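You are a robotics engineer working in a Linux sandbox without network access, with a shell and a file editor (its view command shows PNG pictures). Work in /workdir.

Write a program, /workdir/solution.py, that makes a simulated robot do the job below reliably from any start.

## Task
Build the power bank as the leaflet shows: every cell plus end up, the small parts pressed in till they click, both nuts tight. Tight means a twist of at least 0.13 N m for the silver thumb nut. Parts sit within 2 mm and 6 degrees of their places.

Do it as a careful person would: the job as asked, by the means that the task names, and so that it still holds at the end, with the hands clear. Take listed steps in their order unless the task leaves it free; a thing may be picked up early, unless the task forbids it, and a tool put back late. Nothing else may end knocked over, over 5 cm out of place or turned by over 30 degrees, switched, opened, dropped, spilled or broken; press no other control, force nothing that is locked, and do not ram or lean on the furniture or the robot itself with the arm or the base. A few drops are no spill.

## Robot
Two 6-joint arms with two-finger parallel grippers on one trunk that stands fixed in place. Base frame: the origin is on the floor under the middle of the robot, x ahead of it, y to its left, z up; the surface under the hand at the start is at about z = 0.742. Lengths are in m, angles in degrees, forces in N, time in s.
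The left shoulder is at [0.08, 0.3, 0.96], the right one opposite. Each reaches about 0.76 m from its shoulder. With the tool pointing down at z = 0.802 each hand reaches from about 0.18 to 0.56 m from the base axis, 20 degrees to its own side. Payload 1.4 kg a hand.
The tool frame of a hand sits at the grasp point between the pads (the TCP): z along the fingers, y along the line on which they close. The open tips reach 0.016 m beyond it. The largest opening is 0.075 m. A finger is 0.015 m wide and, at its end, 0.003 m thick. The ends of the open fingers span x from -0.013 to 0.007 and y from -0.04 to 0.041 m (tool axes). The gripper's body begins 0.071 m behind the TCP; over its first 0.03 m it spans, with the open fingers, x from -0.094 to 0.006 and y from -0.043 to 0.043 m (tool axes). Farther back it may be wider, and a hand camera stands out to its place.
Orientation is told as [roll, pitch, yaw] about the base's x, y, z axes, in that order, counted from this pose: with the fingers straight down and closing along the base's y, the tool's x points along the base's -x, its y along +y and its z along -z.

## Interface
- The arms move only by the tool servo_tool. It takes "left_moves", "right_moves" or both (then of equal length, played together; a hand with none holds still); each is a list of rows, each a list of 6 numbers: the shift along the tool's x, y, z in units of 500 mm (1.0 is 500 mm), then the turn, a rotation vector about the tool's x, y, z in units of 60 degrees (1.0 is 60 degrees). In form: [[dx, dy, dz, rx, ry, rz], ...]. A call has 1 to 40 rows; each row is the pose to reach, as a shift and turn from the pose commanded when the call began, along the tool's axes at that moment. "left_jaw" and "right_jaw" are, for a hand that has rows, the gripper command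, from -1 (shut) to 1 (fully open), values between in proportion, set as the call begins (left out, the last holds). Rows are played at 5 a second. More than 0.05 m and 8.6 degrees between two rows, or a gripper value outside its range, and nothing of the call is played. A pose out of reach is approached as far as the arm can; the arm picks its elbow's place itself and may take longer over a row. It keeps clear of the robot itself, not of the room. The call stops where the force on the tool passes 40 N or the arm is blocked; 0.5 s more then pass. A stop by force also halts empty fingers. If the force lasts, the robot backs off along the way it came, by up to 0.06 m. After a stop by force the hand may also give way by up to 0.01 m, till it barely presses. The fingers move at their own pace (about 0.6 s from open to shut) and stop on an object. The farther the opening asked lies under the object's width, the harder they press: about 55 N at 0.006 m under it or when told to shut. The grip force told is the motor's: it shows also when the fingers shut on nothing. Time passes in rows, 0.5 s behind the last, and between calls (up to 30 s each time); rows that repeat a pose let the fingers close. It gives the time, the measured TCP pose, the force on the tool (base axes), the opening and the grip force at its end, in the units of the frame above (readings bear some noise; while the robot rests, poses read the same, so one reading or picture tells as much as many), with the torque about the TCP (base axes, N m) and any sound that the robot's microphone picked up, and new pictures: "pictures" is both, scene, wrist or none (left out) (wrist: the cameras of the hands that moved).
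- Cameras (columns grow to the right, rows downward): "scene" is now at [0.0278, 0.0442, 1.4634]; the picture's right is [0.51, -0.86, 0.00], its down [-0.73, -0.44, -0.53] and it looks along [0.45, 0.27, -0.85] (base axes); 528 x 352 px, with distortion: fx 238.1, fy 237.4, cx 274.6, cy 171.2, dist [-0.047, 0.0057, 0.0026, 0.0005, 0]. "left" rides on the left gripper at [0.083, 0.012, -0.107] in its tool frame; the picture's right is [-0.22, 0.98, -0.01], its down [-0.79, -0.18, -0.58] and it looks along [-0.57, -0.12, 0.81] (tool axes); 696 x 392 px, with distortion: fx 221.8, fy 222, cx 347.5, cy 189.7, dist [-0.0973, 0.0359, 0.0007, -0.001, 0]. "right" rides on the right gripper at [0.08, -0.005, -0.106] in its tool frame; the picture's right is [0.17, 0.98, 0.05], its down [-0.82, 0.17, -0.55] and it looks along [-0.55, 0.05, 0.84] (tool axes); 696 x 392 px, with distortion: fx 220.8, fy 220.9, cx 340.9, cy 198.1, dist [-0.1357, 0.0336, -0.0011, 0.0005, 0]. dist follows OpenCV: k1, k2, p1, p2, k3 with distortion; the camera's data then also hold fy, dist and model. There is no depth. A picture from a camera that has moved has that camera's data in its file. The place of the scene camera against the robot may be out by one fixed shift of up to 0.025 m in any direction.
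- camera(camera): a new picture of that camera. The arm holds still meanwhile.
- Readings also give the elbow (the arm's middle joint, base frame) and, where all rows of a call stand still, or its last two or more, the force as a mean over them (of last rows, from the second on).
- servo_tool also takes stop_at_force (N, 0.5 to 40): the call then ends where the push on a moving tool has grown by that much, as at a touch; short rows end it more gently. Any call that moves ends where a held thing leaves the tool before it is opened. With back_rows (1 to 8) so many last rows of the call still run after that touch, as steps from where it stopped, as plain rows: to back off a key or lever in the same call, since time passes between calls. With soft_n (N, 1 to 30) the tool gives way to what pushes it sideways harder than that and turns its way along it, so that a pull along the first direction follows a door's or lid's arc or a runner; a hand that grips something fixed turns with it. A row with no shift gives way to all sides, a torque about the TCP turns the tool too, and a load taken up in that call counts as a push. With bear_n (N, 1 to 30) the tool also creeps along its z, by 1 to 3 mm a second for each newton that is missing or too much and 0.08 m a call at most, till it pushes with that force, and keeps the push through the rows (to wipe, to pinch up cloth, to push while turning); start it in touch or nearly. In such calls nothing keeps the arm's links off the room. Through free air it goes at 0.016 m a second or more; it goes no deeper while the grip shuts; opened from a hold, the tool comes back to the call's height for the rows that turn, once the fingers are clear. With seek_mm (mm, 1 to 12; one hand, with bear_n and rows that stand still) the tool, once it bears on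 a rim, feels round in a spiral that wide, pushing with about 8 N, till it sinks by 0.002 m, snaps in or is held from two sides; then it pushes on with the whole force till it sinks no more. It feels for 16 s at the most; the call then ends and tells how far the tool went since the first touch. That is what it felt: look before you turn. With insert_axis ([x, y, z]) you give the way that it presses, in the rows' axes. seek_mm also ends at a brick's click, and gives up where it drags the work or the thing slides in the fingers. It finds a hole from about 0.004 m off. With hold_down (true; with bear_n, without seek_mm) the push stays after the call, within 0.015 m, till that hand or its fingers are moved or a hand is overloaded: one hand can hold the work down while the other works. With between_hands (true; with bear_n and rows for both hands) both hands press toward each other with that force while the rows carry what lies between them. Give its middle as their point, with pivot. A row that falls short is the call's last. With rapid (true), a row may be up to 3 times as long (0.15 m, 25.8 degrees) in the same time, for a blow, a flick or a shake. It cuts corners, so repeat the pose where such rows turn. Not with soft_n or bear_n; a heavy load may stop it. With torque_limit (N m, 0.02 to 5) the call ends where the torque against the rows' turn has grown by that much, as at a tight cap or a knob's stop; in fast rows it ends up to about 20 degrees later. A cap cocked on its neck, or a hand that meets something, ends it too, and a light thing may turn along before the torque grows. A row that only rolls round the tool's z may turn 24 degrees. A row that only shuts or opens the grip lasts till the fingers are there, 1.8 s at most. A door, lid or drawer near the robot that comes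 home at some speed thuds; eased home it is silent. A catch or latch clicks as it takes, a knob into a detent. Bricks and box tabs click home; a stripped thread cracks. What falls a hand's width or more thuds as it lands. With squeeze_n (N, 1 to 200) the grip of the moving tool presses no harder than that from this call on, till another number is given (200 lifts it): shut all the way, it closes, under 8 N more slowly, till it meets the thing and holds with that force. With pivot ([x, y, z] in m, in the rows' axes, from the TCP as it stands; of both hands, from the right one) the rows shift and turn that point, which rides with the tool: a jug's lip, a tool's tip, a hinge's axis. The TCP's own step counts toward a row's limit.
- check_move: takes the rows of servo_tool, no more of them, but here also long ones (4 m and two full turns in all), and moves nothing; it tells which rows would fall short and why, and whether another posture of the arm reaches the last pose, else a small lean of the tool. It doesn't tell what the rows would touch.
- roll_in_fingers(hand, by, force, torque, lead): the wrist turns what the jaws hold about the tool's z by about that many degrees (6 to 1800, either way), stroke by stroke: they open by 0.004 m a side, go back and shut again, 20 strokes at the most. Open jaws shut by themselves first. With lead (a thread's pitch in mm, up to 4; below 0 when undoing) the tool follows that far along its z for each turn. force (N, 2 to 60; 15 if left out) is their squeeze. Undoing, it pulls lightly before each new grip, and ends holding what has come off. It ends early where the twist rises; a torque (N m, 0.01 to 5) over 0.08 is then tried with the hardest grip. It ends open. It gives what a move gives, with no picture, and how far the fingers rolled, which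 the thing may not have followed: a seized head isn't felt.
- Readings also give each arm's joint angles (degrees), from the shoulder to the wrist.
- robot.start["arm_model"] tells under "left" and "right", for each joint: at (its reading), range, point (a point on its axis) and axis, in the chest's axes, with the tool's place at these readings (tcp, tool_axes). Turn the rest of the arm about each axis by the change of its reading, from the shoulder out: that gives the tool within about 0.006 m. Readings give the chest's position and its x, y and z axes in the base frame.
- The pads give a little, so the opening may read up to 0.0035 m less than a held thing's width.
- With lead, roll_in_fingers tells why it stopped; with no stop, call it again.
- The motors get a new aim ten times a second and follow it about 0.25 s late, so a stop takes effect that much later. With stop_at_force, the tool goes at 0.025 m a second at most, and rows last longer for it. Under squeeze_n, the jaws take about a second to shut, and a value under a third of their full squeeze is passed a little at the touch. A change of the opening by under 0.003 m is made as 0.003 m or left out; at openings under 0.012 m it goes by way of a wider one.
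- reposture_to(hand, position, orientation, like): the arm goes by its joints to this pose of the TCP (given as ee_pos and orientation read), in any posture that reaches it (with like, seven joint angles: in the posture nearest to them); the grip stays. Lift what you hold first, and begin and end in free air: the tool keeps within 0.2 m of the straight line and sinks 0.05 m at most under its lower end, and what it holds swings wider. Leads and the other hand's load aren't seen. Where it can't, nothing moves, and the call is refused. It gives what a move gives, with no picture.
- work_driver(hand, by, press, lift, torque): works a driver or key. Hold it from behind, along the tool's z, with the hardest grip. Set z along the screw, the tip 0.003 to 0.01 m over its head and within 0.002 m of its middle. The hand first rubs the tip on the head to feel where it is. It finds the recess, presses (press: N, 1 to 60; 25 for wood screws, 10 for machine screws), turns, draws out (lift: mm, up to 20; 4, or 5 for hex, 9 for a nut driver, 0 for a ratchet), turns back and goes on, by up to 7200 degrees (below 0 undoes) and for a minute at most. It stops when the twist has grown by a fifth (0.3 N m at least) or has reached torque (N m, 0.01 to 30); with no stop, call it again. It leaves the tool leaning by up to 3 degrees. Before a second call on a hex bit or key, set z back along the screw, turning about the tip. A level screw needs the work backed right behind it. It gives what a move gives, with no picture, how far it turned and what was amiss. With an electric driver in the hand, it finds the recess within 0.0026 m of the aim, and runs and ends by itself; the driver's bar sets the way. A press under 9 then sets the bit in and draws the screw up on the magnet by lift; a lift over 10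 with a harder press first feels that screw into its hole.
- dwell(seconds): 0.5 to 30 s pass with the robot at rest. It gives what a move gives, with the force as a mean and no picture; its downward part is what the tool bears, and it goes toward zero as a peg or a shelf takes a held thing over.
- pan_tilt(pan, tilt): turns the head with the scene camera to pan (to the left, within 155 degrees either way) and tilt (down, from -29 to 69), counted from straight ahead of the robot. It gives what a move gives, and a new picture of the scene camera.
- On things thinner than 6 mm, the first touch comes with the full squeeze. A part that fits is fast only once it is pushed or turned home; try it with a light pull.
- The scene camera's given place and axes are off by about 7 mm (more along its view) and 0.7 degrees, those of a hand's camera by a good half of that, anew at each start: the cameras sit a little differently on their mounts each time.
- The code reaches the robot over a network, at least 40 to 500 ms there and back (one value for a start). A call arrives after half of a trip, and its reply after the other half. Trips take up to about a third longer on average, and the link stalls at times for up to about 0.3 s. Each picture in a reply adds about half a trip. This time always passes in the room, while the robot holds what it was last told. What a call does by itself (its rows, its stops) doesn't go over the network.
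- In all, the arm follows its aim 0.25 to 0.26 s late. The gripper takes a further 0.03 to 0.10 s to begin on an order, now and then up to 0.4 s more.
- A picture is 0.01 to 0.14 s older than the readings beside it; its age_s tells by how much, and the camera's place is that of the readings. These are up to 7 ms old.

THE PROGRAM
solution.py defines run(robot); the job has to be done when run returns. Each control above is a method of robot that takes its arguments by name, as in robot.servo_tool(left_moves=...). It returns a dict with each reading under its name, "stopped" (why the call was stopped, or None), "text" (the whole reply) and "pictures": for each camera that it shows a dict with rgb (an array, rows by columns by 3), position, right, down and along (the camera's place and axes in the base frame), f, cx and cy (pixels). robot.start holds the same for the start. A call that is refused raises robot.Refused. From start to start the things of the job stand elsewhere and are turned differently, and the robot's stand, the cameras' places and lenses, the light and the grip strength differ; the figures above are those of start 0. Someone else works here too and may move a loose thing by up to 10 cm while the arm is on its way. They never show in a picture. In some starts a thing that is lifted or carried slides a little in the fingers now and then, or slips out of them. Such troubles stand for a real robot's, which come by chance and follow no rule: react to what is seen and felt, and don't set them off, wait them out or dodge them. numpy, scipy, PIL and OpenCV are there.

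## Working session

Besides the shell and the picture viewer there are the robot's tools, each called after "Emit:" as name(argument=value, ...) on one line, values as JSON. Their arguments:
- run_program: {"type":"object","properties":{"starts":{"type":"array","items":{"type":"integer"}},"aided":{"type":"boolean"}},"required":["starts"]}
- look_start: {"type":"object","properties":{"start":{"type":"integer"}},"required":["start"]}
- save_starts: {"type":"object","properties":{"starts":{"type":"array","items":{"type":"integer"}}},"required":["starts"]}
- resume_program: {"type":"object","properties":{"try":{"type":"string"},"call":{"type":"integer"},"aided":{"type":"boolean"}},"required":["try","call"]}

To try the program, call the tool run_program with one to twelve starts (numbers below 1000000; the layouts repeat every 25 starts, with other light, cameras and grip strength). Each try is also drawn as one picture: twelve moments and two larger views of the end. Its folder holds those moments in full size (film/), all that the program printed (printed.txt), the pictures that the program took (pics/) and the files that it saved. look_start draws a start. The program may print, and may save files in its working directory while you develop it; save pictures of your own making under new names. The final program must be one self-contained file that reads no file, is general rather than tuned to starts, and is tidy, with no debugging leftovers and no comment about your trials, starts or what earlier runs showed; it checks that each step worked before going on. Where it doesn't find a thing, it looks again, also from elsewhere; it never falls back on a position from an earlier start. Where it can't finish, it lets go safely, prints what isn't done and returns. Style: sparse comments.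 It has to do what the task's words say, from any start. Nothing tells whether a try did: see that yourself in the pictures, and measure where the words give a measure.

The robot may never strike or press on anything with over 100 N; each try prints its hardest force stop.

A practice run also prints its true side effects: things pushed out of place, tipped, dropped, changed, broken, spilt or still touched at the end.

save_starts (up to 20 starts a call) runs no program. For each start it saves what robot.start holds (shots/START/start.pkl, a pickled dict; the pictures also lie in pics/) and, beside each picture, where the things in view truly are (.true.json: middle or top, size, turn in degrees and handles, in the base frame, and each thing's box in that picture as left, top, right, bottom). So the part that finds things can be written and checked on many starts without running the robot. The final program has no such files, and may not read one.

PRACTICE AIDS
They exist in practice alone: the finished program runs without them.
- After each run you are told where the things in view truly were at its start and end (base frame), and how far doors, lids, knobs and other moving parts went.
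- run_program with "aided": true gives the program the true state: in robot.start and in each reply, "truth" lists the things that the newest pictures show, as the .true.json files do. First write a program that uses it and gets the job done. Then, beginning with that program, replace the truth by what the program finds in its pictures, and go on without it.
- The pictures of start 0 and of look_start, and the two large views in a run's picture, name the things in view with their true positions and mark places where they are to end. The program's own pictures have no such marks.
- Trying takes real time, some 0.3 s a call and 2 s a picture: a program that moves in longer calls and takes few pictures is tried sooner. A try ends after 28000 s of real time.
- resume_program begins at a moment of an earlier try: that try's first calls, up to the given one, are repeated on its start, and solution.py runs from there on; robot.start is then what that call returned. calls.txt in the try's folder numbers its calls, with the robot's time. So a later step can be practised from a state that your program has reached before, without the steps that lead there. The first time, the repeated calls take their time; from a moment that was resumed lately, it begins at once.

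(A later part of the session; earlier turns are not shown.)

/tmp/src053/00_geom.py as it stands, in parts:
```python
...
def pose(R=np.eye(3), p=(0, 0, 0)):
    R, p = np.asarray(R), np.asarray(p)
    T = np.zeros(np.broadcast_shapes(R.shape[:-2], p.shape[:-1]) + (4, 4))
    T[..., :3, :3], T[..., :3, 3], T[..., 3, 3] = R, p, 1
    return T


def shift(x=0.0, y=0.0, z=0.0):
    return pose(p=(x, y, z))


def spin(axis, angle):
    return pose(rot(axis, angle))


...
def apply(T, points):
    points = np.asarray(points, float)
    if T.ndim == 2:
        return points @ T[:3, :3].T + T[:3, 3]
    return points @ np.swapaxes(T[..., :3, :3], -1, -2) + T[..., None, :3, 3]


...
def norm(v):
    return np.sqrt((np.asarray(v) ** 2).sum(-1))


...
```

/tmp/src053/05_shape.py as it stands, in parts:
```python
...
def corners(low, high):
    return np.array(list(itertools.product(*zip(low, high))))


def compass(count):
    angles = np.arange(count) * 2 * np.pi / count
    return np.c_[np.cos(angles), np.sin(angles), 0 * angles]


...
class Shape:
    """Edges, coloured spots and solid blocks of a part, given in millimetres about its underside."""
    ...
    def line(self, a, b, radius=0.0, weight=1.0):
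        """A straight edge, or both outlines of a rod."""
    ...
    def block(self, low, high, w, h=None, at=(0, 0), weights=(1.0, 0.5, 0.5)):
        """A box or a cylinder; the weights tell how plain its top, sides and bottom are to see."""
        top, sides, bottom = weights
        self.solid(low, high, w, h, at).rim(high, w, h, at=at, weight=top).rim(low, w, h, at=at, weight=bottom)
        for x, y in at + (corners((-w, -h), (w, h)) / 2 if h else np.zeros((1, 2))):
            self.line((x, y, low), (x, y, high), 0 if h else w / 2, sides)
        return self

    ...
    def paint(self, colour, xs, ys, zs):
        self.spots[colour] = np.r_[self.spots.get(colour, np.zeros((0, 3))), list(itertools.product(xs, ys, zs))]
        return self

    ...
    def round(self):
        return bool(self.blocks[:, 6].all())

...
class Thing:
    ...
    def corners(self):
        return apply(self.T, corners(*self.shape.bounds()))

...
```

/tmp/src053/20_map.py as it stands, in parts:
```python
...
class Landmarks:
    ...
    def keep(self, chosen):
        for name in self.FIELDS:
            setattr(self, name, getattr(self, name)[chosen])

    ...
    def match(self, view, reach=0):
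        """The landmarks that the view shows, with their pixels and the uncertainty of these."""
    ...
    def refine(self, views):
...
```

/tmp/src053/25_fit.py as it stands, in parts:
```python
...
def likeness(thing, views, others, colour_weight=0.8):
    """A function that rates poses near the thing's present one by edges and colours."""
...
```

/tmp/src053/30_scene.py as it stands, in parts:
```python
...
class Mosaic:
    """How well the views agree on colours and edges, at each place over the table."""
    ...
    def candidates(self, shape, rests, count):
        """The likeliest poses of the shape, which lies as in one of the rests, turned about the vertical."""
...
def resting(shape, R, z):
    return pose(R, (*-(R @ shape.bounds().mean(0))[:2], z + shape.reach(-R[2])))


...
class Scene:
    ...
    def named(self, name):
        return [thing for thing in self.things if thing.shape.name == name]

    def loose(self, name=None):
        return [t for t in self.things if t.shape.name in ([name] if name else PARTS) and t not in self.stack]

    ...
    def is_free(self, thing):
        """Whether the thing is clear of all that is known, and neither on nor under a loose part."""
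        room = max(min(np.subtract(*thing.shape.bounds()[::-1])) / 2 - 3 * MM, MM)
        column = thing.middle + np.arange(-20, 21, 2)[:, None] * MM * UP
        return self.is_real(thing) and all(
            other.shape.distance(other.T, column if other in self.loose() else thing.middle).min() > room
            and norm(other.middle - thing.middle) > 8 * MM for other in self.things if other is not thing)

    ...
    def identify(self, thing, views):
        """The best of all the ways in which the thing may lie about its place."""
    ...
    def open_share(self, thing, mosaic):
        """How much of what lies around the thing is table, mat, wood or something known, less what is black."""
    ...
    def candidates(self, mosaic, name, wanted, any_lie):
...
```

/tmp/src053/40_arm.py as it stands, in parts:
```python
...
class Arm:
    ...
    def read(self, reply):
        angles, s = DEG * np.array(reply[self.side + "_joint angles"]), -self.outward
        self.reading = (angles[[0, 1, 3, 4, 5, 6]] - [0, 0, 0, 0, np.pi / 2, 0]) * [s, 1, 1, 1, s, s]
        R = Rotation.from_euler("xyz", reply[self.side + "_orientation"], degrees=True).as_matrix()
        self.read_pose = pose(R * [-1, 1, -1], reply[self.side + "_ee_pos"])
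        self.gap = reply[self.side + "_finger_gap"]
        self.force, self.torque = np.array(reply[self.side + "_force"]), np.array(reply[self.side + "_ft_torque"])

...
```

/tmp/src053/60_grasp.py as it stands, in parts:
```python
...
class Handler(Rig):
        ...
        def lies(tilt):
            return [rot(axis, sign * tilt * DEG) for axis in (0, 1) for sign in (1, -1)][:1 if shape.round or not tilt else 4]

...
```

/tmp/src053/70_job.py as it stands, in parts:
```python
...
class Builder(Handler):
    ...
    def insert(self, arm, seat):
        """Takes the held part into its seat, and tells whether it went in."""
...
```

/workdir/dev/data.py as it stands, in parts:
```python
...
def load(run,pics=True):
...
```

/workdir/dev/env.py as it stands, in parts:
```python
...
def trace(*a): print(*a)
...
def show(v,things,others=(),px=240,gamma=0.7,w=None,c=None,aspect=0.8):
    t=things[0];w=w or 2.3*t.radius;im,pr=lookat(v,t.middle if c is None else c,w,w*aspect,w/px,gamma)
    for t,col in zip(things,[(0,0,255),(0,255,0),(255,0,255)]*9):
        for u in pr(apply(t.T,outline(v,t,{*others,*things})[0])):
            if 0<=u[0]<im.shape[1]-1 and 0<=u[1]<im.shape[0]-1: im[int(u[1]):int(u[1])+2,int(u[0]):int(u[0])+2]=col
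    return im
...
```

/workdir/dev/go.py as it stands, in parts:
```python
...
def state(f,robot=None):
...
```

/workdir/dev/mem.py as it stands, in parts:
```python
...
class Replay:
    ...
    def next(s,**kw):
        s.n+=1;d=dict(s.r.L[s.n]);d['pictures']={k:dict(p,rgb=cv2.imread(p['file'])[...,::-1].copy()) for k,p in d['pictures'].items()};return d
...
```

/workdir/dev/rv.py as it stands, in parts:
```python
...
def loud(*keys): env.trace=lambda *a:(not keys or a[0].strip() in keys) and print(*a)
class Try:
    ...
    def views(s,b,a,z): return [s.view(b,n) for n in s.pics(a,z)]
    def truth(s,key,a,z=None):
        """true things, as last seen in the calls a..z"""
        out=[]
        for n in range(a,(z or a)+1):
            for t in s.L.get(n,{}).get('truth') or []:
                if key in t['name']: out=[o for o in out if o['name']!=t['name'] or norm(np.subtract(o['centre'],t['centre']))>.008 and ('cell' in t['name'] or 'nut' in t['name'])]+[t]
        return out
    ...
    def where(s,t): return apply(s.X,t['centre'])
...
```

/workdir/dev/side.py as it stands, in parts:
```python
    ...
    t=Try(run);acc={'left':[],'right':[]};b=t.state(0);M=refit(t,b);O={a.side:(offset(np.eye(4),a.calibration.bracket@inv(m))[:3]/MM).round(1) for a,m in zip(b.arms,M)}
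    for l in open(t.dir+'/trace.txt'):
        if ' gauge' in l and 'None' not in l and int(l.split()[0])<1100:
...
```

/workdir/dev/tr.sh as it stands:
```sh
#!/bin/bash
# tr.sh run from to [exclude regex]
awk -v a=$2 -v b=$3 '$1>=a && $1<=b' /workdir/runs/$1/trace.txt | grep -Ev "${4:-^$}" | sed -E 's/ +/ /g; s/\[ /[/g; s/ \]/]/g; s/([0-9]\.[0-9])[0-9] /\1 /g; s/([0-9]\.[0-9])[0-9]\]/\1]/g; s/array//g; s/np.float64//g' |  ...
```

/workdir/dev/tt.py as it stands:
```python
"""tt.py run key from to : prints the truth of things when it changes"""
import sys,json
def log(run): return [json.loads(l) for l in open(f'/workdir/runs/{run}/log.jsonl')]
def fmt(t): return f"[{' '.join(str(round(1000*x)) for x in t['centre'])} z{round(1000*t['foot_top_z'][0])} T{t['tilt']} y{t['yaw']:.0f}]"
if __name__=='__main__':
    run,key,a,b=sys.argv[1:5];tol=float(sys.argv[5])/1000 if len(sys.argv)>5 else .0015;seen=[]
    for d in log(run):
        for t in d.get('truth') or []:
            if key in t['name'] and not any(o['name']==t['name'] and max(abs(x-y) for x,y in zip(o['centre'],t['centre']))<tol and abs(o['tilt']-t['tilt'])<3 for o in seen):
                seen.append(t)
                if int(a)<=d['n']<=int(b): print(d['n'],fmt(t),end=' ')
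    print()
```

View /workdir/v/a.png

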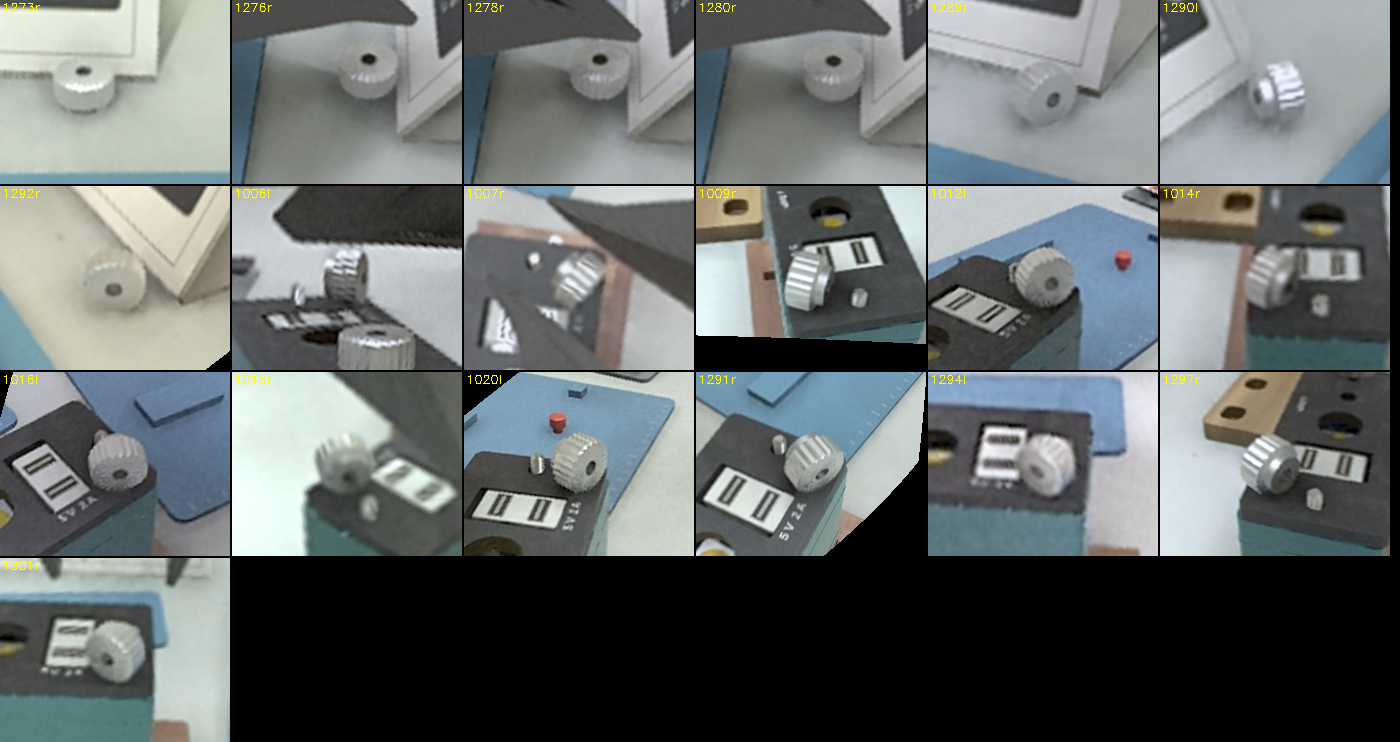

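```bash
cd /workdir && W=170 dev/tr.sh 053_start307 1289 1297 'ADV'; dev/r <<'E'
t=Try('053.307');b=t.state(1012);s=b.scene
c=apply(t.X,[.484,-.003,.839]);print(c/MM,s.level/MM,[ (x,round(x.corners[:,2].max()/MM)) for x in s.stack][-4:])
V=t.views(b,1013,1020);m=Mosaic(V,c[:2]-.2,c[:2]+.2)
shape=s.shapes['nut']
for z in (s.named('top plate')[0].corners[:,2].max(),):
  for R in shape.lies:
    C=m.candidates(shape,[resting(shape,R,z)],160)
    k=min(range(len(C)),key=lambda k:norm(C[k].middle-c));print(round(R[2,2],1),k,len(C),(C[k].middle-c)/MM,C[k].rating,C[0].rating,s.is_free(C[k]),s.open_share(C[k],m))
loud('lies')
x=s.identify(Thing(shape,shift(*c[:2])@resting(shape,shape.lies[2],z)),V);print((x.middle-c)/MM,x.rating)
E
```

```text
1289 lies nut [(56, 29, 77), (57, 22, 39), (1, 14, 0), (90, 14, 0), (40, 27, 65), (40, 28, 70), (24, 24, 65)]
1289 lies nut [(89, 18, 5), (57, 12, 0), (58, 11, 0), (91, 11, 0), (77, 27, 21), (72, 24, 13), (66, 16, 3)]
1289 found [(nut, 26), (nut, 24)]
1289 lies nut [(2, 57, 210), (2, 55, 203), (176, 39, 126), (57, 26, 40), (2, 56, 202), (2, 56, 206), (166, 40, 132)]
1289 lies nut [(3, 26, 76), (1, 22, 48), (179, 22, 38), (89, 19, 23), (11, 24, 61), (6, 26, 73), (156, 27, 67)]
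1289 found [(nut, 57), (nut, 26)]
1297 lies nut [(2, 30, 40), (2, 29, 37), (90, 31, 37), (55, 28, 27), (8, 30, 39), (5, 29, 37), (90, 34, 45)]
1297 review nut [467.4 -10.3 832.2] 1 0.3
1297 plan nut [467.4 -10.3 832.2] right 1.6 25
[468.36 -10.36 833.23] 729.1675624540748 [(port block, 825), (sleeve, 819), (top plate, 825), (nut, 837)]
1.0 4 36 [ 0.   -2.5  -2.13] 0.31402877 0.88132894 True 0.8087547
-1.0 3 45 [ 0.    2.5  -2.13] 0.3646369 0.7879365 True 0.9007983
0.0 24 74 [0.   0.   1.33] 0.24570031 0.40095228 True 0.90941954
0.5 2 81 [ 2.5 -2.5  1.2] 0.36534026 0.5355552 True 0.8796358
 lies nut [(90, 100, 275), (91, 22, 21), (56, 21, 17), (5, 18, 13), (94, 15, 0), (100, 26, 33), (77, 22, 21)]
[0.   0.   1.33] 1.0
```

```bash
cd /workdir && grep -n "def lookat" -A14 dev/*.py | head -30; sed -n '/^COLOURS/,/^class Lens/p' src/10_view.py; sed -n '/def shows/,/def mask_hand/p' src/10_view.py;  sed -n '/def edge_field/,/^    def [a-df-z]/p' src/10_view.py
```

```text
dev/env.py:55:def lookat(v,c,w,h,res,gamma=0.7,im=None):
dev/env.py-56-    """re-projects a view onto an upright virtual camera looking at c; returns picture and projector"""
dev/env.py-57-    z=unit(np.array(c)-v.eye);x=unit(np.cross(z,UP));y=np.cross(z,x);d=norm(c-v.eye)
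dev/env.py-58-    gx,gy=np.meshgrid(np.arange(-w/2,w/2,res),np.arange(-h/2,h/2,res));uv=v.project(c+gx[...,None]*x+gy[...,None]*y)
dev/env.py-59-    a=sample(v.rgb,uv,cv2.INTER_CUBIC).astype('f')*(150/np.median(v.rgb[v.free>0][::20],0));a[((uv<0)|(uv>v.lens.size)).any(-1)]=0
dev/env.py-60-    def pr(P):
dev/env.py-61-        Q=np.asarray(P)-v.eye;return (np.stack([Q@x,Q@y],-1)*d/(Q@z)[...,None]+[w/2,h/2])/res
dev/env.py-62-    return (255*np.clip(a/255,0,1)**gamma).astype(np.uint8)[...,::-1].copy(),pr
dev/env.py-63-NAMES={'black top plate':'top plate','blue charge board':'charge board','green round cell':'green cell','pink round cell':'pink cell','silver thumb nut':'nut','square lamp chip':'lamp chip','teal case sleeve':'sleeve','white port block':'port block','yellow contact plate':'contact plate','white lamp dome':'dome','red push button':'button'}
dev/env.py-64-def show(v,things,others=(),px=240,gamma=0.7,w=None,c=None,aspect=0.8):
dev/env.py-65-    t=things[0];w=w or 2.3*t.radius;im,pr=lookat(v,t.middle if c is None else c,w,w*aspect,w/px,gamma)
dev/env.py-66-    for t,col in zip(things,[(0,0,255),(0,255,0),(255,0,255)]*9):
dev/env.py-67-        for u in pr(apply(t.T,outline(v,t,{*others,*things})[0])):
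dev/env.py-68-            if 0<=u[0]<im.shape[1]-1 and 0<=u[1]<im.shape[0]-1: im[int(u[1]):int(u[1])+2,int(u[0]):int(u[0])+2]=col
dev/env.py-69-    return im
COLOURS = {"pink": (-25, 28, 0.22, 0.85, 0.3, 2), "green": (145, 197, 0.2, 0.8, 0.25, 2),
           "teal": (195, 235, 0.3, 2, 0.05, 0.7), "mat": (200, 250, 0.3, 2, 0.5, 2), "blue": (205, 265, 0.3, 2, 0.15, 1),
           "yellow": (68, 100, 0.5, 4, 0.5, 3), "red": (10, 50, 0.62, 4, 0.25, 3), "wood": (40, 78, 0.25, 0.9, 0.35, 1.4),
           "black": (-90, 270, 0, 0.35, 0, 0.6), "dim": (-90, 270, 0, 0.35, 0, 1), "white": (-90, 270, 0, 0.25, 0.45, 9),
           "table": (-90, 270, 0, 0.18, 0.55, 1.6)}


class View:
    def __init__(self, picture, calibration=None, q=None, gap=0.0):
        self.rgb = np.ascontiguousarray(picture["rgb"], np.uint8)
        self.lens, self.calibration, self.q, self.gap = Lens(picture), calibration, q, gap
        self.T = calibration.camera(q)[0] if calibration else camera_pose(picture)
        self.hands = np.zeros((0, len(FACES), 4))
        self.mask_hand(9)

    @property
    def eye(self):
        return self.T[:3, 3]

    @property
    def tool(self):
        return self.T @ inv(self.calibration.mount)

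    def mask_hand(self, margin=0):
        """Keeps for each pixel its distance from the own hand and from the picture's border."""
        free = np.zeros(self.rgb.shape[:2], np.uint8)
        free[1:-1, 1:-1] = 1
        for hull in hand_hulls(self.gap) if self.calibration else []:
            dense = (hull[:, None, None] + hull[:, None] + hull).reshape(-1, 3) / 3
            outline = cv2.convexHull(self.project(apply(self.tool, dense)).round().astype(np.int32))
            cv2.fillConvexPoly(free, outline, 0)
            cv2.polylines(free, [outline], True, 0, 2 * margin + 1)
        self.free = np.minimum(cv2.distanceTransform(free, cv2.DIST_L2, 3), 255).astype(np.uint8)

    def project(self, points):
        return self.lens.project((points - self.eye) @ self.T[:3, :3])

    def rays(self, uv):
        return self.lens.rays(np.asarray(uv, float)) @ self.T[:3, :3].T

    def on_level(self, uv, z):
        rays = self.rays(uv)
        return self.eye + rays * ((z - self.eye[2]) / np.minimum(rays[..., 2], -1e-3))[..., None]

    def room(self, uv):
        return sample(self.free, uv, cv2.INTER_NEAREST)

    def grey(self, blur=0.6):
        return cv2.GaussianBlur(cv2.cvtColor(self.rgb, cv2.COLOR_RGB2GRAY).astype(np.float32), (0, 0), blur)

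    def slopes(self, points, steps):
        """How far the pixels of the points move for each of the given small steps."""
        points = points[..., None, :]
        return self.project(points + steps / 2) - self.project(points - steps / 2)

    @property
    @functools.lru_cache(8)
    def tone(self):
        return cv2.GaussianBlur(self.rgb / self.calibration.white.astype("f"), (0, 0), 0.5)

    def colours(self):
        red, green, blue = np.log(self.tone + 0.06).transpose(2, 0, 1)
        saturation, hue = cv2.cartToPolar(red - green, (red + green) / 2 - blue, angleInDegrees=True)
        values = np.dstack([(hue + 90) % 360 - 90, saturation, self.tone.max(2)])
        masks = {name: cv2.inRange(values, np.float32(span[::2]), np.float32(span[1::2])) > 0
                 for name, span in COLOURS.items()}
        masks["white"] &= cv2.morphologyEx(green, cv2.MORPH_TOPHAT, np.ones((45, 45))) > np.where(green > -0.2, 0.12, 0.45)
        masks["dim"] &= cv2.morphologyEx(green, cv2.MORPH_BLACKHAT, np.ones((15, 15))) > 0.25
        return sum(mask.astype(np.uint16) << k for k, mask in enumerate(masks.values()))

    def shows(self, colour, uv):
        return sample(self.colours, uv, cv2.INTER_NEAREST) >> list(COLOURS).index(colour) & 1

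    def edge_field(self, blur):
        """Nearness to edges, as vectors of twice their angle."""
        return self.blurred_edges(2 ** int(np.clip(np.round(np.log2(blur + 0.1)), 0, 3)))

    @functools.lru_cache(20)
    def blurred_edges(self, blur):
        if blur > 1:
            return cv2.GaussianBlur(self.blurred_edges(1), (0, 0), (blur ** 2 - 1) ** 0.5) * blur ** 0.85
        dx, dy = (cv2.Scharr(self.tone, cv2.CV_32F, a, 1 - a, scale=1 / 32) for a in (1, 0))
        field = np.dstack([cv2.transform(a, np.ones((1, 3))) for a in (dx * dx - dy * dy, 2 * dx * dy)])
        power, angle = cv2.cartToPolar(field[..., 0], field[..., 1])
        contrast = np.sqrt(power) / (cv2.transform(self.tone, np.ones((1, 3)) / 3) + 0.25)
        ridge = cv2.Canny(*(a.astype(np.int16) for a in cv2.polarToCart(5000 * np.sqrt(power), angle / 2)), 1, 1, L2gradient=True)
        plain = np.clip((contrast - 0.01 - 1.5 * np.median(contrast[::4, ::4])) / 0.06, 0, 1)
        field *= ((ridge > 0) * (self.free > 1) * plain / (power + 1e-9))[..., None]
        return cv2.GaussianBlur(field, (0, 0), 1) * 2.5


def find_fingers(views):
    """Finds where a camera sits against its fingers, by their dark outline before changing backgrounds."""
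    def shown(image, points, twist=np.zeros(6)):
        both = ((MM * np.array(points) + [0, gap / 2, 0])[:, None] * [(1, 1, 1), (1, -1, 1)]).reshape(-1, 3)
        return ndimage.map_coordinates(image, lens.project(apply(inv(c.bracket) @ nudge(twist), both)).T[::-1], order=1, mode="nearest")

    def misfit(w):
        return np.r_[(shown(field, edge, usual + spread * w[:6]) - 0.5 * w[6]) / 0.25, w]

    c, lens, gap = views[0].calibration, views[0].lens, np.median([view.gap for view in views])
    usual, spread = MM * np.array([-0.3, 0.7, 0.8, 0, 0, 0]), np.r_[MM * np.array([1, 0.7, 5]), [0.25 * DEG] * 3]
    edge = [(6, np.interp(z, (-51.7, -47.7, -14.7, 9.3, 13.3), (22.8, 22, 7.85, 3.5, 2.3)), z) for z in np.arange(-50.7, 14, 4)]
    edge.append((2, 25.7, -63.1))
    grey = np.percentile([view.grey(0.3) for view in views], 75, axis=0)
    dark, light = (np.median(shown(grey, [(6, y - z / 4, z) for z in range(-45, -10, 5)])) for y in (0, 17))
    hand = (cv2.resize(grey, None, fx=3, fy=3, interpolation=cv2.INTER_CUBIC) < (dark + light) / 2).astype(np.uint8)
    outside, inside = (cv2.distanceTransform(mask, cv2.DIST_L2, cv2.DIST_MASK_PRECISE) / 3 for mask in (1 - hand, hand))
    field = cv2.resize(outside - inside, grey.shape[::-1], interpolation=cv2.INTER_AREA)
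    c.mount = inv(nudge(usual + spread * optimize.least_squares(misfit, np.zeros(7), loss="soft_l1").x[:6])) @ c.bracket


def balance_white(views, level):
    grid = np.array(list(itertools.product(np.arange(0.3, 0.65, 0.01), np.arange(-0.4, 0.55, 0.01), [level])))
    for calibration in {view.calibration for view in views}:
        pixels = [(view, view.project(grid)) for view in views if view.calibration is calibration]
        colours = np.concatenate([sample(view.rgb, uv[view.room(uv) > 0]) for view, uv in pixels]) + 1.0
        grey = norm(unit(colours) - np.median(unit(colours), axis=0)) < 0.04
        calibration.white = np.median(colours[grey], axis=0)
    def shows(self, colour, uv):
        return sample(self.colours, uv, cv2.INTER_NEAREST) >> list(COLOURS).index(colour) & 1

    def edge_field(self, blur):
        """Nearness to edges, as vectors of twice their angle."""
        return self.blurred_edges(2 ** int(np.clip(np.round(np.log2(blur + 0.1)), 0, 3)))

    @functools.lru_cache(20)
    def blurred_edges(self, blur):
        if blur > 1:
            return cv2.GaussianBlur(self.blurred_edges(1), (0, 0), (blur ** 2 - 1) ** 0.5) * blur ** 0.85
        dx, dy = (cv2.Scharr(self.tone, cv2.CV_32F, a, 1 - a, scale=1 / 32) for a in (1, 0))
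        field = np.dstack([cv2.transform(a, np.ones((1, 3))) for a in (dx * dx - dy * dy, 2 * dx * dy)])
        power, angle = cv2.cartToPolar(field[..., 0], field[..., 1])
        contrast = np.sqrt(power) / (cv2.transform(self.tone, np.ones((1, 3)) / 3) + 0.25)
        ridge = cv2.Canny(*(a.astype(np.int16) for a in cv2.polarToCart(5000 * np.sqrt(power), angle / 2)), 1, 1, L2gradient=True)
        plain = np.clip((contrast - 0.01 - 1.5 * np.median(contrast[::4, ::4])) / 0.06, 0, 1)
        field *= ((ridge > 0) * (self.free > 1) * plain / (power + 1e-9))[..., None]
        return cv2.GaussianBlur(field, (0, 0), 1) * 2.5


def find_fingers(views):
    """Finds where a camera sits against its fingers, by their dark outline before changing backgrounds."""
    def shown(image, points, twist=np.zeros(6)):
        both = ((MM * np.array(points) + [0, gap / 2, 0])[:, None] * [(1, 1, 1), (1, -1, 1)]).reshape(-1, 3)
        return ndimage.map_coordinates(image, lens.project(apply(inv(c.bracket) @ nudge(twist), both)).T[::-1], order=1, mode="nearest")

    def misfit(w):
        return np.r_[(shown(field, edge, usual + spread * w[:6]) - 0.5 * w[6]) / 0.25, w]

    c, lens, gap = views[0].calibration, views[0].lens, np.median([view.gap for view in views])
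    usual, spread = MM * np.array([-0.3, 0.7, 0.8, 0, 0, 0]), np.r_[MM * np.array([1, 0.7, 5]), [0.25 * DEG] * 3]
    edge = [(6, np.interp(z, (-51.7, -47.7, -14.7, 9.3, 13.3), (22.8, 22, 7.85, 3.5, 2.3)), z) for z in np.arange(-50.7, 14, 4)]
    edge.append((2, 25.7, -63.1))
    grey = np.percentile([view.grey(0.3) for view in views], 75, axis=0)
    dark, light = (np.median(shown(grey, [(6, y - z / 4, z) for z in range(-45, -10, 5)])) for y in (0, 17))
    hand = (cv2.resize(grey, None, fx=3, fy=3, interpolation=cv2.INTER_CUBIC) < (dark + light) / 2).astype(np.uint8)
    outside, inside = (cv2.distanceTransform(mask, cv2.DIST_L2, cv2.DIST_MASK_PRECISE) / 3 for mask in (1 - hand, hand))
    field = cv2.resize(outside - inside, grey.shape[::-1], interpolation=cv2.INTER_AREA)
    c.mount = inv(nudge(usual + spread * optimize.least_squares(misfit, np.zeros(7), loss="soft_l1").x[:6])) @ c.bracket


def balance_white(views, level):
    grid = np.array(list(itertools.product(np.arange(0.3, 0.65, 0.01), np.arange(-0.4, 0.55, 0.01), [level])))
    for calibration in {view.calibration for view in views}:
        pixels = [(view, view.project(grid)) for view in views if view.calibration is calibration]
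        colours = np.concatenate([sample(view.rgb, uv[view.room(uv) > 0]) for view, uv in pixels]) + 1.0
        grey = norm(unit(colours) - np.median(unit(colours), axis=0)) < 0.04
        calibration.white = np.median(colours[grey], axis=0)
    def edge_field(self, blur):
        """Nearness to edges, as vectors of twice their angle."""
        return self.blurred_edges(2 ** int(np.clip(np.round(np.log2(blur + 0.1)), 0, 3)))

    @functools.lru_cache(20)
    def blurred_edges(self, blur):
```

```bash
cd /workdir && dev/r <<'E'
ims=[]
def best(s,c,V,z):
    shape=s.shapes['nut'];o=[]
    for a in range(0,360,15):
        x=s.refine(Thing(shape,shift(*c[:2])@spin(2,a*DEG)@resting(shape,shape.lies[2],z)),V,1.5,1);o.append((x.rating,a,x))
    o.sort(key=lambda i:-i[0]);print([(round(r,2),a) for r,a,_ in o[:6]],(o[0][2].middle-c)/MM);x=o[0][2]
    print([ (round(likeness(x,[v],s.things)(x.T[None],0)[0],2),round(likeness(x,[v],s.things,0)(x.T[None],0)[0],2)) for v in V])
    return x
t=Try('053.307');b=t.state(1012);s=b.scene
c=apply(t.X,[.484,-.003,.839]);z=s.named('top plate')[0].corners[:,2].max()
for a,e in (1013,1020),(1290,1297):
    V=t.views(b,a,e);x=best(s,c,V,z);ims+=[show(v,[x],s.things,200,w=.04) for v in V]
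t=Try('053.303');b=t.state(1286);s=b.scene;s.things=[x for x in s.things if x not in s.loose('nut')]
c=t.where([x for x in t.truth('nut',1285,1292) if x['centre'][2]<.8][0]);V=t.views(b,1289,1292);x=best(s,c,V,s.level);ims+=[show(v,[x],s.things,200,w=.04) for v in V]
out(ims)
E
```

```text
[(np.float64(0.31), 255), (np.float64(0.31), 210), (np.float64(0.3), 225), (np.float64(0.3), 240), (np.float64(0.23), 270), (np.float64(0.23), 195)] [ 0.54 -1.42  0.56]
[(np.float64(0.18), np.float64(0.27)), (np.float64(0.46), np.float64(0.55)), (np.float64(0.15), np.float64(0.29)), (np.float64(0.36), np.float64(0.43))]
[(np.float64(0.33), 210), (np.float64(0.31), 225), (np.float64(0.31), 255), (np.float64(0.3), 240), (np.float64(0.26), 60), (np.float64(0.26), 135)] [ 0.02 -1.67  0.5 ]
[(np.float64(0.33), np.float64(0.43)), (np.float64(0.34), np.float64(0.4)), (np.float64(0.2), np.float64(0.39))]
[(np.float64(0.33), 300), (np.float64(0.33), 15), (np.float64(0.3), 315), (np.float64(0.3), 330), (np.float64(0.3), 345), (np.float64(0.3), 0)] [-0.23  0.64  0.29]
[(np.float64(0.31), np.float64(0.47)), (np.float64(0.2), np.float64(0.26)), (np.float64(0.36), np.float64(0.55))]
```

View /workdir/v/a.png

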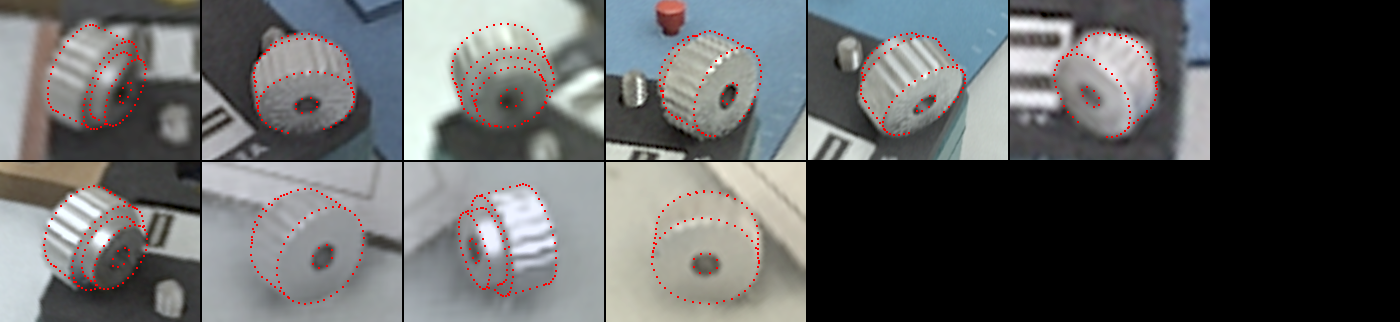

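```bash
cd /workdir && cat > dev/mkrev.py <<'E'
"""collects all logged reviews with their truth"""
from rv import *
import re,pickle
KEY={v:k for k,v in NAMES.items()};cases=[]
for d in sorted(glob.glob('/workdir/runs/0*_start*')):
    run=os.path.basename(d)
    if int(run[:3])<int(sys.argv[1]) or not os.path.exists(d+'/trace.txt') or run[:3] in ('050','051','052'): continue
    L=open(d+'/trace.txt').read().split('\n');t=None;adv=0
    for l in L:
        if ' ADV ' in l: adv=int(l.split()[0])
        m=re.match(r'(\d+) review ([a-z ]+) \[(.*)\] (\S+) (\S+)',l)
        if m and 'cell' not in m[2]:
            try:
                t=t or Try(run);n=int(m[1]);p=np.array(m[3].split(),float)*MM
                c=[x for x in t.truth(KEY[m[2]],adv,n) if norm(t.where(x)-p)<.03]
                cases.append(dict(run=run,a=adv+1,z=n,name=m[2],p=p,rating=float(m[5]),up=int(m[4]),true=c and (t.where(c[0]),c[0]['tilt'])))
            except Exception as e: print(run,repr(e)[:80]);break
pickle.dump(cases,open('/tmp/reviews.pkl','wb'))
for name in {c['name'] for c in cases}:
    print(name,'POS',*[f"T{c['true'][1]}:{c['up']}:{c['rating']}" for c in cases if c['name']==name and c['true']])
    print(name,'NEG',*[f"z{c['p'][2]*1000:.0f}:{c['rating']}" for c in cases if c['name']==name and not c['true']])
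E
time python dev/mkrev.py 44
```

```text
port block POS T0:1:0.61 T0:1:0.39 T14:1:0.58 T14:1:0.57 T14:1:0.62 T14:1:0.54 T11:1:0.62 T0:1:0.62 T0:1:0.48 T0:1:0.48 T0:1:0.39 T0:1:0.6 T0:1:0.38 T0:1:0.61 T0:1:0.69 T0:1:0.41 T14:1:0.48 T14:1:0.43 T0:1:0.52 T0:1:0.56 T0:1:0.57 T0:1:0.58 T0:1:0.51 T90:0:0.32 T90:0:0.44 T0:1:0.44 T0:1:0.63 T0:1:0.47 T0:1:0.26 T14:1:0.69 T0:1:0.54 T90:-1:0.34
port block NEG z746:0.12 z742:0.23 z739:0.14 z745:0.18 z757:0.49 z757:0.42 z759:0.4 z761:0.37 z758:0.3 z755:0.36 z748:0.01 z747:0.3 z752:0.28 z753:0.46 z753:0.4 z747:0.32 z756:0.15 z762:0.12 z743:0.47 z741:0.4 z741:0.45 z741:0.48 z749:0.28 z735:0.31 z754:0.33 z769:0.23 z755:0.25 z742:0.28 z844:0.21
sleeve POS T0:1:0.54 T0:1:0.6 T0:1:0.53 T0:1:0.53 T0:1:0.52 T0:1:0.52 T0:1:0.56 T0:1:0.45 T0:1:0.41 T0:1:0.37 T0:1:0.51 T0:1:0.46 T0:1:0.58 T0:1:0.55 T0:1:0.62 T0:1:0.56 T0:1:0.34 T0:1:0.31
sleeve NEG z784:0.12
nut POS T0:1:0.52 T0:1:0.47 T0:1:0.72 T0:1:0.3 T0:1:0.74 T0:1:0.42 T0:1:0.47 T0:1:0.61 T0:1:0.53 T0:1:0.5 T0:1:0.57 T0:1:0.59 T0:1:0.57 T0:1:0.44 T180:1:0.45 T1:1:0.57 T0:1:0.49 T0:1:0.55 T0:1:0.4 T0:1:0.52 T0:1:0.58 T0:1:0.57 T0:1:0.3 T16:1:0.62 T0:1:0.64 T0:1:0.51 T0:1:0.36 T0:1:0.41 T0:1:0.4 T0:1:0.35 T0:1:0.51 T0:1:0.52 T0:1:0.67 T0:1:0.68 T0:1:0.62 T0:1:0.43 T0:1:0.55 T0:1:0.51 T0:1:0.63 T0:1:0.48 T0:1:0.54 T16:1:0.45 T0:1:0.53 T0:1:0.36 T0:1:0.5 T0:1:0.43 T0:1:0.64 T0:1:0.58 T0:1:0.52 T0:1:0.33 T0:1:0.75 T0:1:0.6 T0:1:0.43 T0:1:0.63 T180:-1:0.54 T0:1:0.49 T90:0:0.22 T0:1:0.52 T0:1:0.59 T0:1:0.69 T0:1:0.54 T0:1:0.57 T16:1:0.58 T0:1:0.65 T0:1:0.4 T0:1:0.68 T0:1:0.31 T0:1:0.58 T0:1:0.44 T0:1:0.41 T0:1:0.51 T0:1:0.66 T0:1:0.39 T0:1:0.43 T0:1:0.59 T0:1:0.41 T180:-1:0.56 T90:0:0.26 T0:1:0.38 T1:1:0.53 T0:1:0.41 T0:1:0.52 T0:1:0.7 T0:1:0.61 T0:1:0.65 T0:1:0.41 T0:1:0.58 T16:1:0.58 T0:1:0.5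 T0:1:0.38 T0:1:0.49 T0:1:0.57 T90:1:0.3 T90:1:0.32 T90:0:0.29 T0:1:0.6 T0:1:0.67 T0:1:0.44 T0:1:0.44 T0:1:0.47 T0:1:0.68 T0:1:0.49 T0:1:0.47 T0:1:0.51 T0:1:0.5 T0:1:0.53 T1:1:0.54 T0:1:0.49 T0:1:0.41 T0:1:0.53 T0:1:0.67 T0:1:0.58 T0:1:0.59 T0:1:0.55 T0:1:0.57 T0:1:0.5 T0:1:0.43 T0:1:0.55 T0:1:0.57 T0:1:0.51 T0:1:0.6 T0:1:0.55 T90:0:0.27 T0:1:0.69 T0:1:0.56 T0:1:0.56 T0:1:0.45 T90:0:0.24 T0:1:0.47 T0:1:0.46 T90:1:0.3 T0:1:0.46 T0:1:0.61 T0:1:0.67 T0:1:0.28 T0:1:0.31 T0:1:0.55 T0:1:0.54 T0:1:0.54 T0:1:0.51 T0:1:0.73 T0:1:0.45 T0:1:0.59 T1:1:0.51 T0:1:0.45 T57:1:0.5 T0:1:0.51
nut NEG z757:0.08 z757:0.07 z753:0.18 z859:0.23 z737:0.12 z762:0.22 z740:0.3 z741:0.16 z860:0.02 z773:0.33 z865:0.28 z840:0.15 z857:0.15 z738:0.17 z749:0.06 z751:0.2 z759:0.2 z752:0.35 z762:0.1 z840:0.12 z749:0.23 z750:0.22 z762:0.16 z755:0.2 z757:0.22 z759:0.34 z870:0.04 z877:0.13 z864:0.27 z757:0.11 z848:0.0 z841:0.31 z838:0.33 z843:0.19 z860:0.21 z760:0.31 z750:0.12 z832:0.24 z855:0.21 z822:0.29 z863:0.08 z758:0.23 z844:0.01 z846:0.13 z843:0.14 z749:0.23 z740:0.23 z757:0.15 z843:0.12 z855:0.16 z847:0.23 z865:0.17 z868:0.15
top plate POS T0:1:0.63 T0:1:0.62 T2:1:0.67 T0:1:0.71 T0:1:0.69 T0:1:0.69 T0:1:0.7 T0:1:0.72 T0:1:0.63 T0:1:0.68 T0:1:0.72 T0:1:0.69 T0:1:0.72 T0:1:0.72 T0:1:0.71 T0:1:0.72 T0:1:0.65 T0:1:0.72 T0:1:0.23 T0:1:0.73 T0:1:0.71 T0:1:0.68
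top plate NEG z762:0.23 z764:0.27 z846:0.08 z741:0.34
button POS
button NEG z747:0.37 z732:0.56 z731:0.48 z735:0.03 z735:0.64 z735:0.65 z758:0.51 z745:0.76 z746:0.37 z760:0.51 z745:0.42 z746:0.55 z733:0.54 z731:0.06 z734:0.52 z741:0.04 z735:0.52 z746:0.04 z735:0.45 z739:0.03 z733:0.38 z732:0.39 z734:0.58 z734:0.54 z734:0.55 z757:0.57 z754:0.6 z739:0.68 z739:0.61 z738:0.55 z738:0.67 z735:0.32 z731:0.18 z733:0.29 z733:0.31 z757:0.53 z750:0.4 z756:0.0 z749:0.38 z734:0.68
lamp chip POS T0:1:0.71 T0:1:0.71 T0:1:0.75 T4:1:0.72 T180:-1:0.54 T180:-1:0.5 T180:-1:0.48 T180:-1:0.6 T90:0:0.07
lamp chip NEG z810:0.04 z751:0.02 z847:0.3 z852:0.37
charge board POS T2:1:0.43 T20:1:0.13 T20:1:0.27 T20:1:0.26 T20:1:0.24 T20:1:0.24 T20:1:0.33 T0:1:0.47 T0:1:0.45 T0:1:0.37 T0:1:0.43 T0:1:0.49 T7:1:0.17 T7:1:0.41 T0:1:0.38 T0:1:0.46 T0:1:0.43 T0:1:0.43 T0:1:0.53 T0:1:0.4 T0:1:0.46 T0:1:0.44 T0:1:0.48 T0:1:0.38 T16:1:0.42 T0:1:0.43 T0:1:0.46 T14:1:0.38 T0:1:0.49 T0:1:0.48 T0:1:0.47 T15:1:0.5 T0:1:0.39 T0:1:0.45
charge board NEG z729:0.38 z727:0.34 z728:0.34 z728:0.31 z727:0.15 z730:0.12 z726:0.2
contact plate POS T0:1:0.67 T0:1:0.68 T0:1:0.44 T0:1:0.71 T0:1:0.7 T0:1:0.41 T0:1:0.71 T0:1:0.68 T0:1:0.58 T2:1:0.64 T0:1:0.6 T0:1:0.68 T0:1:0.65 T0:1:0.67 T0:1:0.69 T0:1:0.71 T2:1:0.74 T0:1:0.67 T13:1:0.35 T12:1:0.54 T11:1:0.62 T11:1:0.62 T11:1:0.61 T0:1:0.7 T6:1:0.64 T7:1:0.61 T0:1:0.64 T0:1:0.73 T0:1:0.78 T0:1:0.71 T0:1:0.69 T8:1:0.65 T0:1:0.58 T0:1:0.74 T0:1:0.72 T3:1:0.69 T0:1:0.7 T0:1:0.66 T0:1:0.71 T0:1:0.74
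contact plate NEG
dome POS
dome NEG z751:0.48 z751:0.4 z753:0.51 z753:0.64 z745:0.0 z848:0.13 z744:0.23 z735:0.19 z839:0.1 z761:0.3 z761:0.41
real	0m14.056s
user	0m11.430s
sys	0m0.446s
```

```bash
cd /workdir && dev/r <<'E'
t=Try('053.300');print({x['name'] for n in range(0,900) for x in t.truth('',n)})
import pickle
C=pickle.load(open('/tmp/reviews.pkl','rb'))
for c in C:
    if c['name']=='port block' and not c['true'] and c['rating']>.29: print(c['run'],c['z'],(c['p']/MM).round(),c['rating'],end='; ')
E
cat > dev/nt.py <<'E'
"""re-runs identify on logged reviews: nt.py name"""
from rv import *
import pickle
def cases(name,keep):
    out=[]
    for c in pickle.load(open('/tmp/reviews.pkl','rb')):
        if c['name']==name and keep(c):
            f=f"/tmp/rev_{c['run']}_{c['z']}.pkl"
            if not os.path.exists(f):
                try:
                    t=Try(c['run']);b=t.state(c['a']);V=t.views(b,c['a']-1,c['z'])[-3:]
                except Exception as e: print(c['run'],repr(e)[:60]);continue
                s=b.scene;s.landmarks=s.bare=None;s.views=[]
                pickle.dump((s,V),open(f,'wb'))
            out.append((c,f))
    return out
E
dev/r <<'E'
from nt import *
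import time;t0=time.time();k=itertools.count()
C=cases('nut',lambda c:c['p'][2]<.8 if not c['true'] else c['true'][1]>5 or c['rating']<.39 or next(k)%12==0)
print(len(C),time.time()-t0);pickle.dump(C,open('/tmp/nutcases.pkl','wb'))
E
```

```text
{'teal case sleeve', 'pink round cell', 'square lamp chip', 'black top plate', 'yellow contact plate', 'white port block', 'blue charge board', 'silver thumb nut', 'green round cell'}
048_start200 615 [708.  99. 757.] 0.49; 048_start200 619 [707.  99. 757.] 0.42; 048_start200 623 [705. 106. 759.] 0.4; 048_start200 641 [697. 139. 761.] 0.37; 048_start200 654 [694. 144. 758.] 0.3; 048_start200 670 [697. 149. 755.] 0.36; 048_start217 82 [ 273. -529.  747.] 0.3; 048_start219 742 [692. 121. 753.] 0.46; 048_start219 760 [691. 117. 753.] 0.4; 048_start219 779 [672. 128. 747.] 0.32; 049_start219 51 [ 602. -218.  743.] 0.47; 049_start219 649 [ 608. -219.  741.] 0.4; 049_start219 816 [ 605. -220.  741.] 0.45; 049_start219 853 [ 608. -221.  741.] 0.48; 053_start301 651 [708. 513. 735.] 0.31; 053_start319 679 [693. 115. 754.] 0.33; Traceback (most recent call last):
  File "/tmp/r_26393.py", line 5, in <module>
    C=cases('nut',lambda c:c['p'][2]<.8 if not c['true'] else c['true'][1]>5 or c['rating']<.39 or next(k)%12==0)
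  File "/workdir/dev/nt.py", line 9, in cases
    if not os.path.exists(f):
           ^^
NameError: name 'os' is not defined. Did you forget to import 'os'?
```

```bash
cd /workdir && cat dev/r; mv dev/nt.py dev/revs.py; dev/r <<'E'
from revs import *
import time;t0=time.time();k=itertools.count()
C=cases('nut',lambda c:c['p'][2]<.8 if not c['true'] else c['true'][1]>5 or c['rating']<.39 or next(k)%12==0)
print(len(C),time.time()-t0);pickle.dump(C,open('/tmp/nutcases.pkl','wb'))
E
```

```text
#!/bin/bash
# run stdin as a script with the replay tools
{ echo "import sys;sys.path.insert(0,'/workdir/dev')"; echo "from rv import *"; cat; } > /tmp/r_$$.py; cd /workdir; python /tmp/r_$$.py "$@"; rm /tmp/r_$$.py
64 26.10447406768799
```

```bash
cd /workdir && cat > /tmp/nv.py <<'E'
import sys;sys.path.insert(0,'/workdir/dev')
from rv import *
import pickle
def model(top=1,far=0,knurl=0,n=16,hole=2,side=.3,low=.3,boss=(.5,.2,1),pts=(4.2,12)):
    nut=Shape('nut').block(3.6,12.6,19.8,weights=(top,side,low)).block(0,3.6,15,weights=boss)
    nut.rim(13,4.7,weight=hole).rim(0,4.7,weight=hole)
    if far: nut.rim(12.6,19.8,weight=-far)
    for w in 9.9*compass(n) if knurl else []: nut.line(w+pts[0]*UP,w+pts[1]*UP,weight=knurl)
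    nut.paint("white",(-4.5,4.5),(-4.5,4.5),(0,12.5)).paint("dim",[0],[0],(0,13))
    nut.lies+=list(rot(0,DEG*np.array(LIES['nut'])));nut.plainness=.7
    return nut
for arg in sys.argv[1:]:
    P,S,N=[],[],[]
    for c,f in pickle.load(open('/tmp/nutcases.pkl','rb')):
        s,V=pickle.load(open(f,'rb'));sh=eval(f'model({arg})');sh.scale=s.holder.shape.scale
        if not V: continue
        s.things=[x for x in s.things if x.shape.name!='nut' or norm(x.middle-c['p'])>.04]
        x=Thing(sh,shift(*c['p']+[.002,-.002,0])@pose(p=-6.3*MM*UP))
        if c['true'] and 80<c['true'][1]<100: x.T[2,3]-=3.6*MM
        x=s.identify(s.refine(x,V),V);tilt=round(np.arccos(min(x.T[2,2],1))/DEG);r=round(100*x.rating)
        if not c['true']: N.append(r)
        elif c['true'][1]>20: S.append(f"T{c['true'][1]}/{tilt}:{r}")
        else: P.append(r if abs(tilt-c['true'][1])<20 else -r)
    print(arg,'\n  UP',*sorted(P),'\n  SIDE',*S,'\n  NEG',*sorted(N)[::-1][:14],flush=True)
E
time (python /tmp/nv.py "" "knurl=1,top=.6,far=.7,hole=1.6" > /tmp/o1 2>&1 & python /tmp/nv.py "knurl=1" "knurl=1.5,top=.8" > /tmp/o2 2>&1; wait); cat /tmp/o1 /tmp/o2
```

```text
 
  UP 28 28 28 31 32 32 36 36 36 38 44 45 45 46 47 49 49 53 54 57 58 58 60 61 68 
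  SIDE T180/180:59 T180/179:57 T90/2:21 T180/180:58 T90/56:26 T90/58:35 T90/54:33 T90/92:28 T90/93:30 T90/91:24 T90/90:31 T57/56:50 
  NEG 41 34 29 28 28 28 27 26 25 24 23 23 23 22
knurl=1,top=.6,far=.7,hole=1.6 
  UP 19 19 21 22 22 22 22 22 25 26 28 29 31 31 31 32 33 33 37 37 40 43 44 46 47 
  SIDE T180/180:48 T180/179:42 T90/89:16 T180/180:44 T90/88:28 T90/57:23 T90/90:22 T90/89:27 T90/92:27 T90/90:23 T90/90:36 T57/56:38 
  NEG 30 26 24 20 19 19 19 18 17 16 16 16 15 15
knurl=1 
  UP 21 22 22 23 23 24 27 27 28 29 34 36 36 36 37 38 38 39 41 43 44 47 48 49 51 
  SIDE T180/180:49 T180/179:42 T90/89:16 T180/180:45 T90/88:27 T90/57:30 T90/57:22 T90/90:32 T90/92:29 T90/91:23 T90/90:33 T57/56:41 
  NEG 32 27 23 23 23 22 20 20 19 19 18 17 17 17
knurl=1.5,top=.8 
  UP -21 16 16 17 19 20 20 20 21 24 25 26 27 27 29 29 29 30 32 32 33 38 39 40 43 
  SIDE T180/180:41 T180/180:35 T90/89:18 T180/180:37 T90/88:30 T90/56:21 T90/90:22 T90/90:36 T90/95:22 T90/87:22 T90/91:37 T57/55:33 
  NEG 30 28 22 20 20 19 19 18 18 17 17 16 16 14
real	2m46.774s
user	5m24.702s
sys	0m0.691s
```

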